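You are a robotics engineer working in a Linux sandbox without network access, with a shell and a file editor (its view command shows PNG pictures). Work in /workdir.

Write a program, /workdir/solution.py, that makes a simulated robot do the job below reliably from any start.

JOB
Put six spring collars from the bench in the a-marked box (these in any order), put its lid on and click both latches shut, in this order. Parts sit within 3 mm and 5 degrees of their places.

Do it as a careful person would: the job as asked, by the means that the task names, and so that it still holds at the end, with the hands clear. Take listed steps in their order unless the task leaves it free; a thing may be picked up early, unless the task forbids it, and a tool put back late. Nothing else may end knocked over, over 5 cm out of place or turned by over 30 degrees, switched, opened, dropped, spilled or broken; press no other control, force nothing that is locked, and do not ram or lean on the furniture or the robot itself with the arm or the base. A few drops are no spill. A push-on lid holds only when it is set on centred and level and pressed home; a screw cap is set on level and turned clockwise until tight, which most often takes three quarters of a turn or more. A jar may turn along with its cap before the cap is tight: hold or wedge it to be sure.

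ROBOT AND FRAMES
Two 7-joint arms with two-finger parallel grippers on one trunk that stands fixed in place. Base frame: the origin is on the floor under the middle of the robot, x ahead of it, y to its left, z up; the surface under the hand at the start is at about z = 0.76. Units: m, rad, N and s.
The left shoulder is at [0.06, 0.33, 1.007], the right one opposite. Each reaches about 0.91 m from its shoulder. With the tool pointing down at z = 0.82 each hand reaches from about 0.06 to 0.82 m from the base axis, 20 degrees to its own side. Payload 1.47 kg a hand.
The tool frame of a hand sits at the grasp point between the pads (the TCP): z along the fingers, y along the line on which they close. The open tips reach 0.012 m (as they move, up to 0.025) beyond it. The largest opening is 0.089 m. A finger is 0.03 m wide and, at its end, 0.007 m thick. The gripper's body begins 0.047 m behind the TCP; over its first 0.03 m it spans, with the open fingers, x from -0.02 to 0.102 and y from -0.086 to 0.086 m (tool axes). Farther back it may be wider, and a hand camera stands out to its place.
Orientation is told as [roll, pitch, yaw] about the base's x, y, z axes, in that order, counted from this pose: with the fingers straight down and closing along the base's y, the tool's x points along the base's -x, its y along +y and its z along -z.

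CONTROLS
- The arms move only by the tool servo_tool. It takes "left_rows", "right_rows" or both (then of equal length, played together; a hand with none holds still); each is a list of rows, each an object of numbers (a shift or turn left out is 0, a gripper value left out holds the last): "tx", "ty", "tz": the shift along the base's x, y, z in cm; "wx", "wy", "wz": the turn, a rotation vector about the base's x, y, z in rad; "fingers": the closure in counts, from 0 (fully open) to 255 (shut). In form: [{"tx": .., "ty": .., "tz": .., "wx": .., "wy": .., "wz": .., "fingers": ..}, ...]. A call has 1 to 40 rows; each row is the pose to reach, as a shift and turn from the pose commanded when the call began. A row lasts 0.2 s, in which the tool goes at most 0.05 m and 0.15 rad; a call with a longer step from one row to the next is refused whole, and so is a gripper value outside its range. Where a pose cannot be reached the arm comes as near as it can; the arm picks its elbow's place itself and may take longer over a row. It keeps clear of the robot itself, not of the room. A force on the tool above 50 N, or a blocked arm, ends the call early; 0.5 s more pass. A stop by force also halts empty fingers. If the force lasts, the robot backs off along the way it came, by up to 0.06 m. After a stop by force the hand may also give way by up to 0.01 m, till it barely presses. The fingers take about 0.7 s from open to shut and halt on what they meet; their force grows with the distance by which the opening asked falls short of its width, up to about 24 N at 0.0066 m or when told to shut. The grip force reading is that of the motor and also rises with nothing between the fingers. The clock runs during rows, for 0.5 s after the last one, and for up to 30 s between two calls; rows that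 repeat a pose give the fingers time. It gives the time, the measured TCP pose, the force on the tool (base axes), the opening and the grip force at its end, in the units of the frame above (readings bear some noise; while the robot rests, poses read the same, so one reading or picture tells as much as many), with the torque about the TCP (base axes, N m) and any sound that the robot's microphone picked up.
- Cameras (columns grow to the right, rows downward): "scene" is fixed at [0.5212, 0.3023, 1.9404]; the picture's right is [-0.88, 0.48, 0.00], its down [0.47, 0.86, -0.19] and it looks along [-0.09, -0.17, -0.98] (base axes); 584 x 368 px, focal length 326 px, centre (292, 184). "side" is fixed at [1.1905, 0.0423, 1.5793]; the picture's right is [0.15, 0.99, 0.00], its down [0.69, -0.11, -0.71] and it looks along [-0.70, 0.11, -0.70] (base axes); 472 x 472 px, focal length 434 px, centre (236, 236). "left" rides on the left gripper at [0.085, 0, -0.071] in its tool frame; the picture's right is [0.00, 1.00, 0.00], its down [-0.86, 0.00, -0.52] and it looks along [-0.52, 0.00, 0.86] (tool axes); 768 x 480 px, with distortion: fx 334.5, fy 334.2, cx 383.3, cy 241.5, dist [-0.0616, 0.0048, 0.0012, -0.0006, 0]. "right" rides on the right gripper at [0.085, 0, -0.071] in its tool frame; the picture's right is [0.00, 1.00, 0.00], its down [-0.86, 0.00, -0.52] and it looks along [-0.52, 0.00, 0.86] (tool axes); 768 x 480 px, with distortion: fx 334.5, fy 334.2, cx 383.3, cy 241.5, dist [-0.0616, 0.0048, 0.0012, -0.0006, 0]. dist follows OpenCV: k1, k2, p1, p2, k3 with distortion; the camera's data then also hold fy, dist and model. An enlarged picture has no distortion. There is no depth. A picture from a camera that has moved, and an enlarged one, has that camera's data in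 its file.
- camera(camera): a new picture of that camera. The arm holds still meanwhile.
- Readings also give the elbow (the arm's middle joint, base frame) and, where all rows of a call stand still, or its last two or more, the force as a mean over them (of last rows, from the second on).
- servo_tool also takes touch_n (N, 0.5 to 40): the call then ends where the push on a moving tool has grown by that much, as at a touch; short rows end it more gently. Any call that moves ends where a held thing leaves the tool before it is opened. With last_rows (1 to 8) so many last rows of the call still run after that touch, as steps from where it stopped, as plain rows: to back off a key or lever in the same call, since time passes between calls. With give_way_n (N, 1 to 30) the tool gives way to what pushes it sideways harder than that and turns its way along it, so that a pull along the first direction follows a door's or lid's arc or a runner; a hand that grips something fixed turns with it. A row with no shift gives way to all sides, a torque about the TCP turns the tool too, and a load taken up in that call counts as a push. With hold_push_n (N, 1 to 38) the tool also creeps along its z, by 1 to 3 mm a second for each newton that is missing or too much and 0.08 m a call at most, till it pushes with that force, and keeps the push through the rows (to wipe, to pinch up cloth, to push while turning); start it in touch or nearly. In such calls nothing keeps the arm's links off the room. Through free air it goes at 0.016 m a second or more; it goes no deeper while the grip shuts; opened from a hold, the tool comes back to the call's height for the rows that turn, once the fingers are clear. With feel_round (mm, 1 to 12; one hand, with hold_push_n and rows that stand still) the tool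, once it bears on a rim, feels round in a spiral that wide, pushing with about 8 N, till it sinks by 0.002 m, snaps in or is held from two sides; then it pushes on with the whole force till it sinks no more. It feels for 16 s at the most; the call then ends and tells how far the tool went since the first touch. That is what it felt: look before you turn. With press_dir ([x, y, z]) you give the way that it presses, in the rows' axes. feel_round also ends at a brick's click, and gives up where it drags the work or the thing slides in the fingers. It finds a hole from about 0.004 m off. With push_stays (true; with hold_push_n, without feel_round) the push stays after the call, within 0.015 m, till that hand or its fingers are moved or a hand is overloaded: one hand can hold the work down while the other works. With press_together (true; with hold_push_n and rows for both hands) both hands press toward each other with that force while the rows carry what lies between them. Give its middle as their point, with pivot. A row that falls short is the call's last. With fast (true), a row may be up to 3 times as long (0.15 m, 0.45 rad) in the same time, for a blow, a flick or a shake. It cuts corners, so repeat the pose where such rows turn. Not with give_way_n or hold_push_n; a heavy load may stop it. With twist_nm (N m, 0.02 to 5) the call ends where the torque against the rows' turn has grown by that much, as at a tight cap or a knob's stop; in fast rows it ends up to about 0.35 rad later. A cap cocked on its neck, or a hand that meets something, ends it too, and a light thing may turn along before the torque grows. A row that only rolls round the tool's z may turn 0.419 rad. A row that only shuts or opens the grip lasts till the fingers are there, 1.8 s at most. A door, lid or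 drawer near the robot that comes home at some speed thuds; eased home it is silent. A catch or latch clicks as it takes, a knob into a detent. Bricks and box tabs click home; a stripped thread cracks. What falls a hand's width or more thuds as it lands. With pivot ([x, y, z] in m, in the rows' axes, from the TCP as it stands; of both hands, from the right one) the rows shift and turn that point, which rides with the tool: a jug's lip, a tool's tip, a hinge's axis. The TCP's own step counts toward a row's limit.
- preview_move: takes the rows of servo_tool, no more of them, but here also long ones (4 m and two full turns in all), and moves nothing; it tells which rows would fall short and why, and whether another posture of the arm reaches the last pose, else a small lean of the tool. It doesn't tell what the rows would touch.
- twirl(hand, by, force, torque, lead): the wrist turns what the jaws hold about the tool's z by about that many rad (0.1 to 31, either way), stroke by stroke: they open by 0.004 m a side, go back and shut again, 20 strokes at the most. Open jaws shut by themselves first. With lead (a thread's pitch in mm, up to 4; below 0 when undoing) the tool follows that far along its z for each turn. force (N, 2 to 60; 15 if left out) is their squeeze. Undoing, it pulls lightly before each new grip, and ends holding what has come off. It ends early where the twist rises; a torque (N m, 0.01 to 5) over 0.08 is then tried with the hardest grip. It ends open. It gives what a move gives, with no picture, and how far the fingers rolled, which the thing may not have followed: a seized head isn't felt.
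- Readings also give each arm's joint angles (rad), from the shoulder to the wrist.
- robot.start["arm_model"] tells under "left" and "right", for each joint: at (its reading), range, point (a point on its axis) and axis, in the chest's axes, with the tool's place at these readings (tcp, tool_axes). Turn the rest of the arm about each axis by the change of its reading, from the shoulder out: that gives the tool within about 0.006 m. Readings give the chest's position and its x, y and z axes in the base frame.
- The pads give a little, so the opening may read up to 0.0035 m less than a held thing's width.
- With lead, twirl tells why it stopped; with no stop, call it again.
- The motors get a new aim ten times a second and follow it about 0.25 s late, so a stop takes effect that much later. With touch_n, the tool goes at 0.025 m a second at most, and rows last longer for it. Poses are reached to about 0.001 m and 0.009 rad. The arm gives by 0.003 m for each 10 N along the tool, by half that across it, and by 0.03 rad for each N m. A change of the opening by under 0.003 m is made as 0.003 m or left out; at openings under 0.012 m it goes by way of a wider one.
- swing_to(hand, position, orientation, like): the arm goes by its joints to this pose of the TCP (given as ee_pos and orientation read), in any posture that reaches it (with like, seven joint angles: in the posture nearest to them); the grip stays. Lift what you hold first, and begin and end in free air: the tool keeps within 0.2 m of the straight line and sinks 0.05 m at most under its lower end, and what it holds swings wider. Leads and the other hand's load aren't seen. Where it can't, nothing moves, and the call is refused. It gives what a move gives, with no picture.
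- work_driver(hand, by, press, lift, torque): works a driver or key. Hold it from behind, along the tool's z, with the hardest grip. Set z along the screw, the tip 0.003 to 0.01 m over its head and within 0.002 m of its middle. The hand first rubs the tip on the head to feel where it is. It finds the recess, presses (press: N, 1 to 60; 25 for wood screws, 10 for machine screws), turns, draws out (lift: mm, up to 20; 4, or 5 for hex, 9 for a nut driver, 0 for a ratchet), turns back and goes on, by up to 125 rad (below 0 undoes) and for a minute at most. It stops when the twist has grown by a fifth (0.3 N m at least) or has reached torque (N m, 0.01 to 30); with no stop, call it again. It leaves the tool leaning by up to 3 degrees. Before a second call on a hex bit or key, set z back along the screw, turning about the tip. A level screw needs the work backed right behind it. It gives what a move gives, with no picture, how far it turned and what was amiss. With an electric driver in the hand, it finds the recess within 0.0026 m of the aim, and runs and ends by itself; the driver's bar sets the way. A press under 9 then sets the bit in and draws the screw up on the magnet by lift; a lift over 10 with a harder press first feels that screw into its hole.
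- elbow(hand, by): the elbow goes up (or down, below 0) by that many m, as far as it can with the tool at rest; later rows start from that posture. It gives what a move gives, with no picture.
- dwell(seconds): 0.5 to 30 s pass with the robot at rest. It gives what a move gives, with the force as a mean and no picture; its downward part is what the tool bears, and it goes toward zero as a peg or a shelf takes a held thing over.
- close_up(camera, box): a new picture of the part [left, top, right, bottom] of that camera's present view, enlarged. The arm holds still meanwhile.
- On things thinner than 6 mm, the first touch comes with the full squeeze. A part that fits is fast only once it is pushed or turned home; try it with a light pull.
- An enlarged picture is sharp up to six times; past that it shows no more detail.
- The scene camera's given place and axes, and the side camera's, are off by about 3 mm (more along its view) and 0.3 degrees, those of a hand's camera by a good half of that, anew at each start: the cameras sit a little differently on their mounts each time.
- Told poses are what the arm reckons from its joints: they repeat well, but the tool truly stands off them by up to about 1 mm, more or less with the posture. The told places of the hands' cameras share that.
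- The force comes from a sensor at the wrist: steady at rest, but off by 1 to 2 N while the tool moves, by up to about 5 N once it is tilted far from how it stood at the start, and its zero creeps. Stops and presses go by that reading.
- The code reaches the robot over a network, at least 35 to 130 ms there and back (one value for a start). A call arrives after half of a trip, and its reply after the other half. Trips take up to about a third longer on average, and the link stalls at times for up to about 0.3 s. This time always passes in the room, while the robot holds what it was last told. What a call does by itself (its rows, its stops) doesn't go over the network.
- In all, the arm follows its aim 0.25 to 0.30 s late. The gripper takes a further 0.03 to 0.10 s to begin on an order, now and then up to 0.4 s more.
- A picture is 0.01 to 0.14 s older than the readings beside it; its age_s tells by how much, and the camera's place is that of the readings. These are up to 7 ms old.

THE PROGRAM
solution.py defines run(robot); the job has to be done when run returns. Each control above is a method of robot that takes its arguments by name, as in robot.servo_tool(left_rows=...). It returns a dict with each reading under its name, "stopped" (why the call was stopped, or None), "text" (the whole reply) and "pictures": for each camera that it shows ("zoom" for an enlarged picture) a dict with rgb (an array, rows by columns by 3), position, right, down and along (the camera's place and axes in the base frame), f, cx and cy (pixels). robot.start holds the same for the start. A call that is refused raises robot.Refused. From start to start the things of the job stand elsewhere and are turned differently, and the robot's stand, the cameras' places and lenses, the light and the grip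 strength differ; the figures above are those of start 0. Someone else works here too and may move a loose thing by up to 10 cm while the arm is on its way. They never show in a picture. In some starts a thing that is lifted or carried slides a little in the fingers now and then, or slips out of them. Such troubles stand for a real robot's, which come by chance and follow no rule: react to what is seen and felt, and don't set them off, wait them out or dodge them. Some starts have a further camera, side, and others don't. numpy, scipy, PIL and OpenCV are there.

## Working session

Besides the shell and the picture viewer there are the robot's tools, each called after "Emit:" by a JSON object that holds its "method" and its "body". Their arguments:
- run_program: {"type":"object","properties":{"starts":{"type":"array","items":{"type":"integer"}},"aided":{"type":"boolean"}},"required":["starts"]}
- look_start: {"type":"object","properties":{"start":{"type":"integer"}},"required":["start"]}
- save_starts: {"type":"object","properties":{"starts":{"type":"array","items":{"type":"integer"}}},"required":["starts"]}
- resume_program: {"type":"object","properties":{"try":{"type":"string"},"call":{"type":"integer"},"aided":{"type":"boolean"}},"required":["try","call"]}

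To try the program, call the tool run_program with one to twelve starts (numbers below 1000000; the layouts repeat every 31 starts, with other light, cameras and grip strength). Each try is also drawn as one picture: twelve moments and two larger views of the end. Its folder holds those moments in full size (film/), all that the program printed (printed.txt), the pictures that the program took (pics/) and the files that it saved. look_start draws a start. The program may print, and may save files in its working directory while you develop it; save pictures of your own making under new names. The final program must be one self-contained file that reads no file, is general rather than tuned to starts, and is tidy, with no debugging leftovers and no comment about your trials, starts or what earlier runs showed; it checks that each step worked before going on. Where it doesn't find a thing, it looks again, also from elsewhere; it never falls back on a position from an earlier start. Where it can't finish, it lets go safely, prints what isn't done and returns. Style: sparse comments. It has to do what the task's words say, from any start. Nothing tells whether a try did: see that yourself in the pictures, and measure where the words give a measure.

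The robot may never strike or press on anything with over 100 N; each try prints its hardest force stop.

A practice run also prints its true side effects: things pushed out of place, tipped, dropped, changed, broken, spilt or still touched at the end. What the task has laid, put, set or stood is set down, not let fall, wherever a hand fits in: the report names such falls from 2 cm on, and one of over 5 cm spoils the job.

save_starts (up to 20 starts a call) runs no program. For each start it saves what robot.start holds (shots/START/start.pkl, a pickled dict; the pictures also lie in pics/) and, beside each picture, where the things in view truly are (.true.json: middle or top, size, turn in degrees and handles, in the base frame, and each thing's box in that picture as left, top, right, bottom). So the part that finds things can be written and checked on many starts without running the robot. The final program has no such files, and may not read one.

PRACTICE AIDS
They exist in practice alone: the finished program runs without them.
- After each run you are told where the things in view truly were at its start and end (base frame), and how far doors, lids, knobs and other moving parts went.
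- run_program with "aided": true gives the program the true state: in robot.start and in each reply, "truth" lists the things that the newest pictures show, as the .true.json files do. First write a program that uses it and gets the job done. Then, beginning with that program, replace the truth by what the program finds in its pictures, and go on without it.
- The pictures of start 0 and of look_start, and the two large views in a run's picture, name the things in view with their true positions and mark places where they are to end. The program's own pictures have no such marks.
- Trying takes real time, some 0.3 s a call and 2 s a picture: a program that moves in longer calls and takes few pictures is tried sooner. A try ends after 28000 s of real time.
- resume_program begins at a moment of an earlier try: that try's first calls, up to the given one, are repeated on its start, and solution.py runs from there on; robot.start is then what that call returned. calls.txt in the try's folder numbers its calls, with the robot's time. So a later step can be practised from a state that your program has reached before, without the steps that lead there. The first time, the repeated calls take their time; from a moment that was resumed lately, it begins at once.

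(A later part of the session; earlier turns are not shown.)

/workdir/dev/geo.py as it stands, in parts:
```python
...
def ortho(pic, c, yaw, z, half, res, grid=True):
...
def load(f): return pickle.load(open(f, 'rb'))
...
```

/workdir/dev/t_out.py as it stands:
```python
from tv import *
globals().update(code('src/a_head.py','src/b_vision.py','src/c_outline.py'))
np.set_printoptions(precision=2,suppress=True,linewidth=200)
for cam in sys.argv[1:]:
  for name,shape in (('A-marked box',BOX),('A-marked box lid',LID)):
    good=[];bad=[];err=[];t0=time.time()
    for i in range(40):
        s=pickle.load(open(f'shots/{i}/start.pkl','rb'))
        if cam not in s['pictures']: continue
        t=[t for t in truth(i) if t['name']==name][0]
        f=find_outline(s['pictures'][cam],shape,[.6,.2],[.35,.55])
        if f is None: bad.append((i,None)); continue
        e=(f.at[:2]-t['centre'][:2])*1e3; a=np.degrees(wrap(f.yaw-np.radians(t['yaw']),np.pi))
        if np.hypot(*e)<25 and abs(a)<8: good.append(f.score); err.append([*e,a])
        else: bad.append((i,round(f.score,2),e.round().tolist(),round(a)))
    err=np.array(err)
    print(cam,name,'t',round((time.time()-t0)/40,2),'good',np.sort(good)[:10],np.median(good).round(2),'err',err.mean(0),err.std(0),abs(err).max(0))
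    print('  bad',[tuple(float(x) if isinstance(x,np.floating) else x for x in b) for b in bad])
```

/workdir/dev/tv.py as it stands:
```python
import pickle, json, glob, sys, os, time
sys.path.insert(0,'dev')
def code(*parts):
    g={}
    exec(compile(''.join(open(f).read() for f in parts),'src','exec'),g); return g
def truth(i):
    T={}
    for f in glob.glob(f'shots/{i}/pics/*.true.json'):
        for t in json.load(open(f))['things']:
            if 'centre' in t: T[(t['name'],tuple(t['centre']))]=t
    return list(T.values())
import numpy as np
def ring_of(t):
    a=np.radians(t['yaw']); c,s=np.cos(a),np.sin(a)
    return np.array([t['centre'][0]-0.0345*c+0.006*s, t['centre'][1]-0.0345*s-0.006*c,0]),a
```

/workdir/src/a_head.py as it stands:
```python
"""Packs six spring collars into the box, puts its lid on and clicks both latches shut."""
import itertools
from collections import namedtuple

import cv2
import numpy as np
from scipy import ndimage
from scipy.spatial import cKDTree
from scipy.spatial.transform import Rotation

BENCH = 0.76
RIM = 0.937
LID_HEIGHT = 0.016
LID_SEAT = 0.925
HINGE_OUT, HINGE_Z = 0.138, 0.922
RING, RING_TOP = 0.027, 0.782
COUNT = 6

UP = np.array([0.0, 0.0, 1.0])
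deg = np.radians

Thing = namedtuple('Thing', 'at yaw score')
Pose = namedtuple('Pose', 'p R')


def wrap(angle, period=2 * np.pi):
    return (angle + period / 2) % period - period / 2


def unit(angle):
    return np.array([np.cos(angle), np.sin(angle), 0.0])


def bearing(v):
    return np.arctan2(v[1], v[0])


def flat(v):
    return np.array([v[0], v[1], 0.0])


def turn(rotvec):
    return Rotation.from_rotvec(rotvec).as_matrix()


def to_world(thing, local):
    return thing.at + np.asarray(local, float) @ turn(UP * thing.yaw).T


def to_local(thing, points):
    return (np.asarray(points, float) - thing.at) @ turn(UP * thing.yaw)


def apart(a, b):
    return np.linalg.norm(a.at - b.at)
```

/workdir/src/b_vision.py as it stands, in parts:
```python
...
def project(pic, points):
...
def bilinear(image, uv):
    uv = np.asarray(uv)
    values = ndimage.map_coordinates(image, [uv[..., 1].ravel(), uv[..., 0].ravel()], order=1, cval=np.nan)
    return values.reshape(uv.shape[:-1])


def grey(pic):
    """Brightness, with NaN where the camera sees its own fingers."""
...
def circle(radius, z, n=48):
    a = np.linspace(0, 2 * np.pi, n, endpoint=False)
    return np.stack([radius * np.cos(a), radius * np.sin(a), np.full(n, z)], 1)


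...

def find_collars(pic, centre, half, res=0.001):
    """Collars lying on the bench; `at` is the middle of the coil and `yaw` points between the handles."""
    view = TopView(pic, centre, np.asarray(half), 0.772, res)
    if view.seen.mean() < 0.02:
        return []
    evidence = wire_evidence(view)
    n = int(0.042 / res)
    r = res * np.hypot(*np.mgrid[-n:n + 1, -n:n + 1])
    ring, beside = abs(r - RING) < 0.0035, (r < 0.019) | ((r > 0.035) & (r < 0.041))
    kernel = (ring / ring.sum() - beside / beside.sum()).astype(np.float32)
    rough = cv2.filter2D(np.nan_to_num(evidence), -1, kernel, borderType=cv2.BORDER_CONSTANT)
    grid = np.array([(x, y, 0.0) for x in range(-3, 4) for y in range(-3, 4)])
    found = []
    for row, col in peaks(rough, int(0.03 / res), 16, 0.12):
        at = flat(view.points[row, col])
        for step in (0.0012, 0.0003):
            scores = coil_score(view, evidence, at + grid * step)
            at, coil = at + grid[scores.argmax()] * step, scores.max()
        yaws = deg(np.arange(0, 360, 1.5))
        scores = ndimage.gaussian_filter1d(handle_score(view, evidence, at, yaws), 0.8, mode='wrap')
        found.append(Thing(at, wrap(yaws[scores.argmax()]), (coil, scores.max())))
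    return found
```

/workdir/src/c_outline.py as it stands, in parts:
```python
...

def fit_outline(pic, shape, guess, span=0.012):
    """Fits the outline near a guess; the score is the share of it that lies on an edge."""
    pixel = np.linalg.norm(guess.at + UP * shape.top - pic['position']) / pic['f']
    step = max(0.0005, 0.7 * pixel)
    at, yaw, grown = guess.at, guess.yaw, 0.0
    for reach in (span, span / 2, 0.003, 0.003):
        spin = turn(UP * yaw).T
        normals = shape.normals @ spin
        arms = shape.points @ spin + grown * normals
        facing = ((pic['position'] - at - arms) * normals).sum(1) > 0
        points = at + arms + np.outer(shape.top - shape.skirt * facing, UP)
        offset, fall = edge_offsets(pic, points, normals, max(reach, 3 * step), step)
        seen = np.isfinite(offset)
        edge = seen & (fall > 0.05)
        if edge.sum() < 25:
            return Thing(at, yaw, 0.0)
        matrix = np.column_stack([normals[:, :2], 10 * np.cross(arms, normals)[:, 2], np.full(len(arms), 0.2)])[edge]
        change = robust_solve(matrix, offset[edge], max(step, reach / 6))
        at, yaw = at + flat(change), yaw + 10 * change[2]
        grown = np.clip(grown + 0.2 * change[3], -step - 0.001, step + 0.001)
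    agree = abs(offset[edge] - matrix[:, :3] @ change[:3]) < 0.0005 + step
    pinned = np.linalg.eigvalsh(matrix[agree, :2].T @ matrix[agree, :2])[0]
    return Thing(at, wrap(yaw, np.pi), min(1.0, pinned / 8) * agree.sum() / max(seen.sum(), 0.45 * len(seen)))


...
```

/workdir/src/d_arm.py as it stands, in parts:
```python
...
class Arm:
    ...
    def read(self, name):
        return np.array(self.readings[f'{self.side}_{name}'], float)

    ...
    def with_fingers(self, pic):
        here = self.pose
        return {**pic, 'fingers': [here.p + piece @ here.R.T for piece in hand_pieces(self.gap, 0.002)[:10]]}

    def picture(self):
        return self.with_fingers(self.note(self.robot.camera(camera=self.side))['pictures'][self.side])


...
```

View /tmp/m1.png

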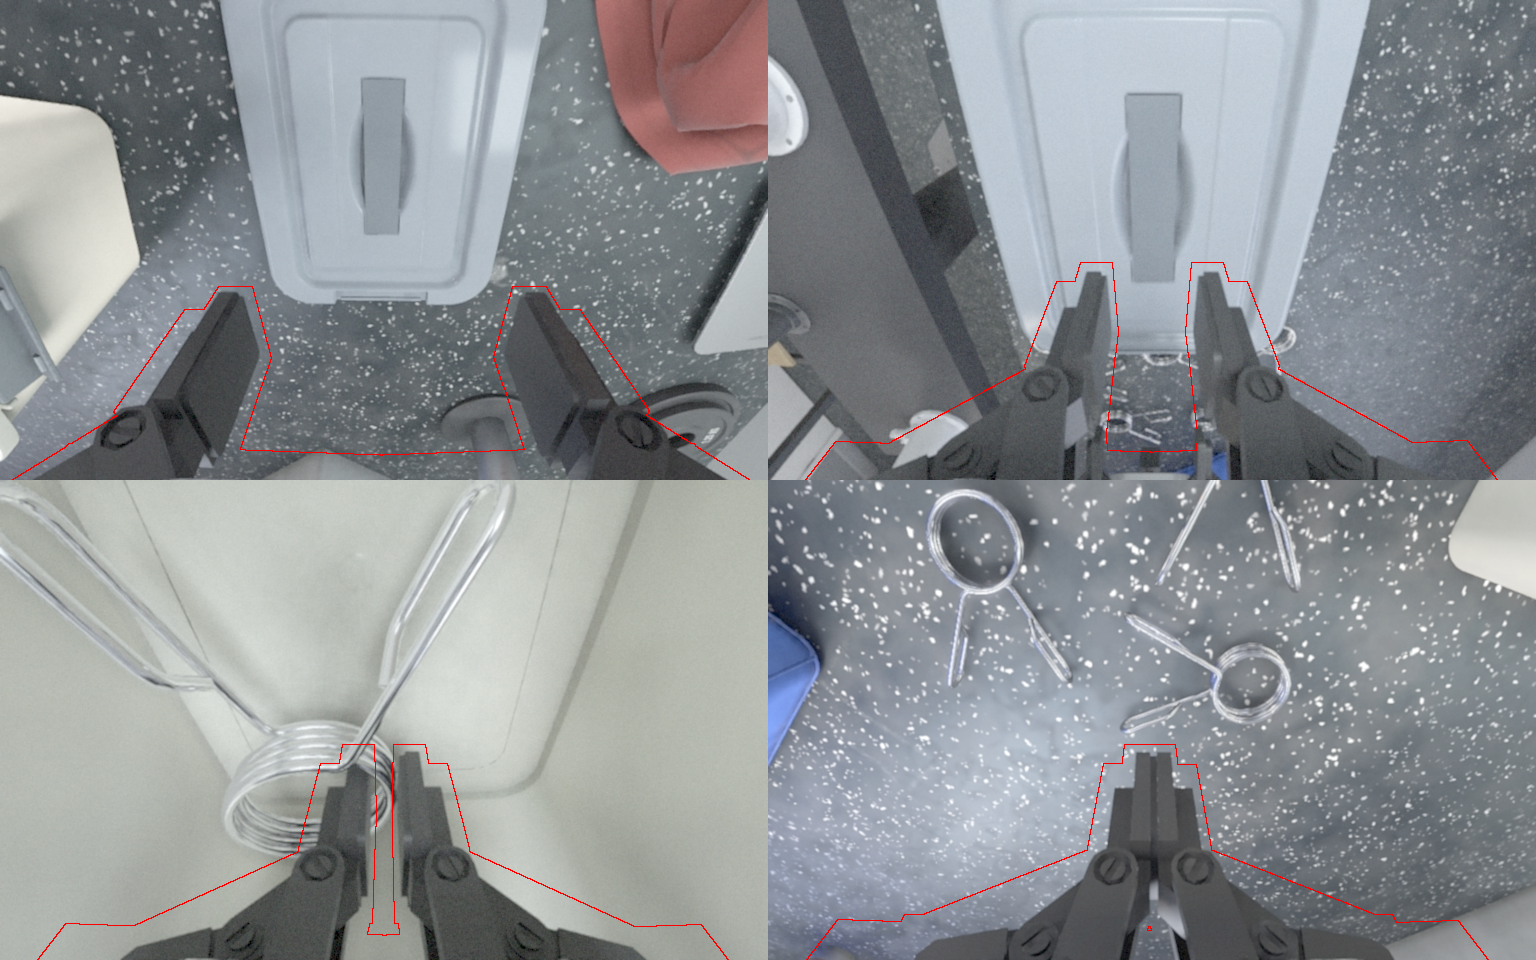

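```bash
cd /workdir && python3 - <<'E'
s=open('src/b_vision.py').read()
s=s.replace("""        found.append(Thing(at, wrap(yaws[scores.argmax()]), (coil, scores.max())))
    return found
""","""        found.append(Thing(at, wrap(yaws[scores.argmax()]), np.sqrt(max(coil, 0) * max(scores.max(), 0))))
    return distinct(collar for collar in found if collar.score > least)


def distinct(collars):
    kept = []
    for collar in sorted(collars, key=lambda c: -c.score):
        if all(apart(collar, other) > 0.045 for other in kept):
            kept.append(collar)
    return kept
""").replace("def find_collars(pic, centre, half, res=0.001):","def find_collars(pic, centre, half, res=0.001, least=0.4):")
open('src/b_vision.py','w').write(s)
s=open('src/c_outline.py').read()
s=s.replace("max(seen.sum(), 0.45 * len(seen))","max(seen.sum(), share * len(seen))").replace("def fit_outline(pic, shape, guess, span=0.012):","def fit_outline(pic, shape, guess, span=0.012, share=0.7):")
s+='''

def blocked_ground(pics):
    """Bench cells under the tall blue block: those whose whole column looks blue from everywhere."""
    cells = np.stack(np.meshgrid(np.arange(0.2, 1.05, 0.015), np.arange(-0.9, 0.9, 0.015), 0), -1).reshape(-1, 3)
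    blue_votes, other_votes = np.zeros((2, len(cells)))
    for pic in pics:
        red, green, blue = cv2.GaussianBlur(pic['rgb'], (0, 0), 1.5).astype(np.float32).transpose(2, 0, 1)
        patches, _ = cv2.findContours(((blue > 1.6 * red + 15) & (blue > 1.25 * green + 10)).astype(np.uint8),
                                      cv2.RETR_EXTERNAL, cv2.CHAIN_APPROX_SIMPLE)
        mask = np.zeros(red.shape, np.float32)
        for patch in patches:
            if cv2.contourArea(patch) > 300:
                cv2.fillConvexPoly(mask, cv2.convexHull(patch), 1)
        mask[np.isnan(grey(pic)) | ((mask == 0) & (red > 150))] = np.nan
        for z in (0.78, 0.87, 0.96):
            seen = bilinear(mask, project(pic, cells + z * UP))
            blue_votes += seen > 0.5
            other_votes += seen < 0.5
    return cells[(blue_votes >= 2) & (other_votes <= 0.25 * blue_votes)]
'''
open('src/c_outline.py','w').write(s)
E
cat >> dev/tv.py <<'E'
def ring_of(t):
    a=np.radians(t['yaw']); c,s=np.cos(a),np.sin(a)
    return np.array([t['centre'][0]-0.033*c+0.008*s, t['centre'][1]-0.033*s-0.008*c,0]),a
ALL=['src/a_head.py','src/b_vision.py','src/c_outline.py','src/d_arm.py']
def masked(G,pic,state,cam):
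    if cam not in('left','right'): return pic
    a=G['Arm'].__new__(G['Arm']); a.readings=state; a.side=cam
    return a.with_fingers(pic)
def start(G,i):
    s=pickle.load(open(f'shots/{i}/start.pkl','rb'))
    s['pictures']={k:masked(G,p,s,k) for k,p in s['pictures'].items()}
    return s
E
sed -i "s/^globals().update(code(.*/G=code(*ALL); globals().update(G)/; s/s=pickle.load(open(f'shots\/{i}\/start.pkl','rb'))/s=start(G,i)/" dev/t_out.py
cat > dev/t_col.py <<'E'
from tv import *
G=code(*ALL); globals().update(G)
np.set_printoptions(precision=2,suppress=True,linewidth=200)
for cam in sys.argv[1:]:
    good=[];bad=[];miss=0;err=[];t0=time.time()
    for i in range(40):
        s=start(G,i)
        if cam not in s['pictures']: continue
        T=[ring_of(t) for t in truth(i) if t['name']=='spring collar']
        F=find_collars(s['pictures'][cam],[.6,0],[.4,.6],least=0.25)
        hit=set()
        for f in F:
            d=[np.linalg.norm(f.at-t[0]) for t in T]; k=int(np.argmin(d))
            if d[k]<0.02 and k not in hit:
                hit.add(k); good.append(f.score); e=turn(UP*T[k][1]).T@(f.at-T[k][0]); err.append([e[0]*1e3,e[1]*1e3,np.degrees(wrap(f.yaw-T[k][1]))])
            else: bad.append((f.score,i,*f.at[:2],min(d)))
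        miss+=6-len(hit)
    good=np.array(good);bad=np.array(bad);err=np.array(err)
    print(cam,'miss',miss,'t',(time.time()-t0)/40)
    print(' good pct',np.percentile(good,[0,2,5,10,50],axis=0).T)
    print(' bad',len(bad),bad[np.argsort(-bad[:,0])[:8]])
    ok=abs(err[:,2])<15
    print(' err',err[ok].mean(0),err[ok].std(0),'yaw wrong',(~ok).sum(), good[~ok])
E
cat > dev/t_blue.py <<'E'
from tv import *
G=code(*ALL); globals().update(G)
import geo
ims=[]
for i in range(0,30,1):
    s=start(G,i); cells=blocked_ground(s['pictures'].values())
    im=geo.ortho(s['pictures']['scene'],[0.6,-0.3],-np.pi/2,.76,(.6,.45),.0036,False)
    for c in cells: cv2.circle(im,(int((0.3-c[1])/.0036),int((1.05-c[0])/.0036)),1,(0,0,255),-1)
    cv2.putText(im,str(i),(5,25),0,0.9,(0,255,255),2); ims.append(im)
cv2.imwrite('/tmp/m1.png',np.vstack([np.hstack(ims[k:k+6]) for k in range(0,len(ims),6)]))
E
python3 dev/t_blue.py & python3 dev/t_out.py left scene 2>&1 | cut -c1-600; wait; python3 dev/t_col.py right scene
```

```text
left A-marked box t 0.39 good [0.78 0.79 0.81 0.82 0.83 0.87 0.88 0.9  0.91 0.91] 0.99 err [ 0.81  0.27 -0.03] [2.39 1.59 0.2 ] [7.11 3.39 0.68]
  bad [(2, 0.54, [-260.0, 62.0], -16)]
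left A-marked box lid t 0.37 good [0.07 0.2  0.51 0.57 0.61 0.62 0.64 0.69 0.69 0.69] 0.8 err [ 1.75  3.86 -0.03] [2.75 2.12 0.41] [8.15 8.28 0.89]
  bad [(2, 0.47, [-100.0, -418.0], -88), (9, 0.39, [38.0, -392.0], -15), (16, 0.36, [183.0, -312.0], 14), (18, 0.43, [-63.0, -40.0], 90), (19, 0.5, [314.0, -320.0], 60), (21, 0.42, [21.0, -336.0], -61), (23, 0.47, [86.0, -429.0], 66), (24, 0.11, [257.0, -372.0], 88), (25, 0.41, [71.0, -308.0], 6), (39, 0.25, [245.0, -298.0], 83)]
scene A-marked box t 0.37 good [0.62 0.74 0.79 0.84 0.88 0.9  0.93 0.96 0.97 0.97] 1.0 err [ 0.02 -0.47  0.08] [4.95 4.37 0.26] [14.86 12.03  0.62]
  bad []
scene A-marked box lid t 0.35 good [0.66 0.75 0.78 0.82 0.91 0.91 0.91 0.92 0.92 0.96] 1.0 err [-0.41  0.15  0.01] [4.74 5.24 0.38] [13.33 13.13  1.  ]
  bad [(10, 0.83, [-16.0, 20.0], 0)]
right miss 2 t 0.27573019862174986
 good pct [0.29 0.34 0.42 0.53 0.74]
 bad 298 [[ 0.5   1.    0.49 -0.28  0.06]
 [ 0.46 26.    0.42 -0.12  0.08]
 [ 0.45 23.    0.49 -0.17  0.08]
 [ 0.45 21.    0.4  -0.28  0.06]
 [ 0.44 36.    0.51 -0.06  0.05]
 [ 0.44 27.    0.51 -0.3   0.08]
 [ 0.43 21.    0.37 -0.4   0.05]
 [ 0.43  3.    0.42 -0.17  0.07]]
 err [-0.03 -0.13 -0.18] [2.72 2.23 0.92] yaw wrong 2 [0.29 0.34]
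scene miss 1 t 0.279591029882431
 good pct [0.33 0.59 0.63 0.68 0.78]
 bad 347 [[ 0.5  16.    0.4  -0.03  0.05]
 [ 0.49 14.    0.46 -0.17  0.07]
 [ 0.47 15.    0.43 -0.08  0.05]
 [ 0.47 31.    0.45 -0.19  0.05]
 [ 0.47 19.    0.42 -0.07  0.05]
 [ 0.46 27.    0.52 -0.29  0.08]
 [ 0.46  5.    0.79 -0.24  0.06]
 [ 0.46 11.    0.6  -0.07  0.06]]
 err [-0.46 -1.06 -0.04] [5.01 4.77 0.86] yaw wrong 4 [0.63 0.45 0.33 0.66]
```

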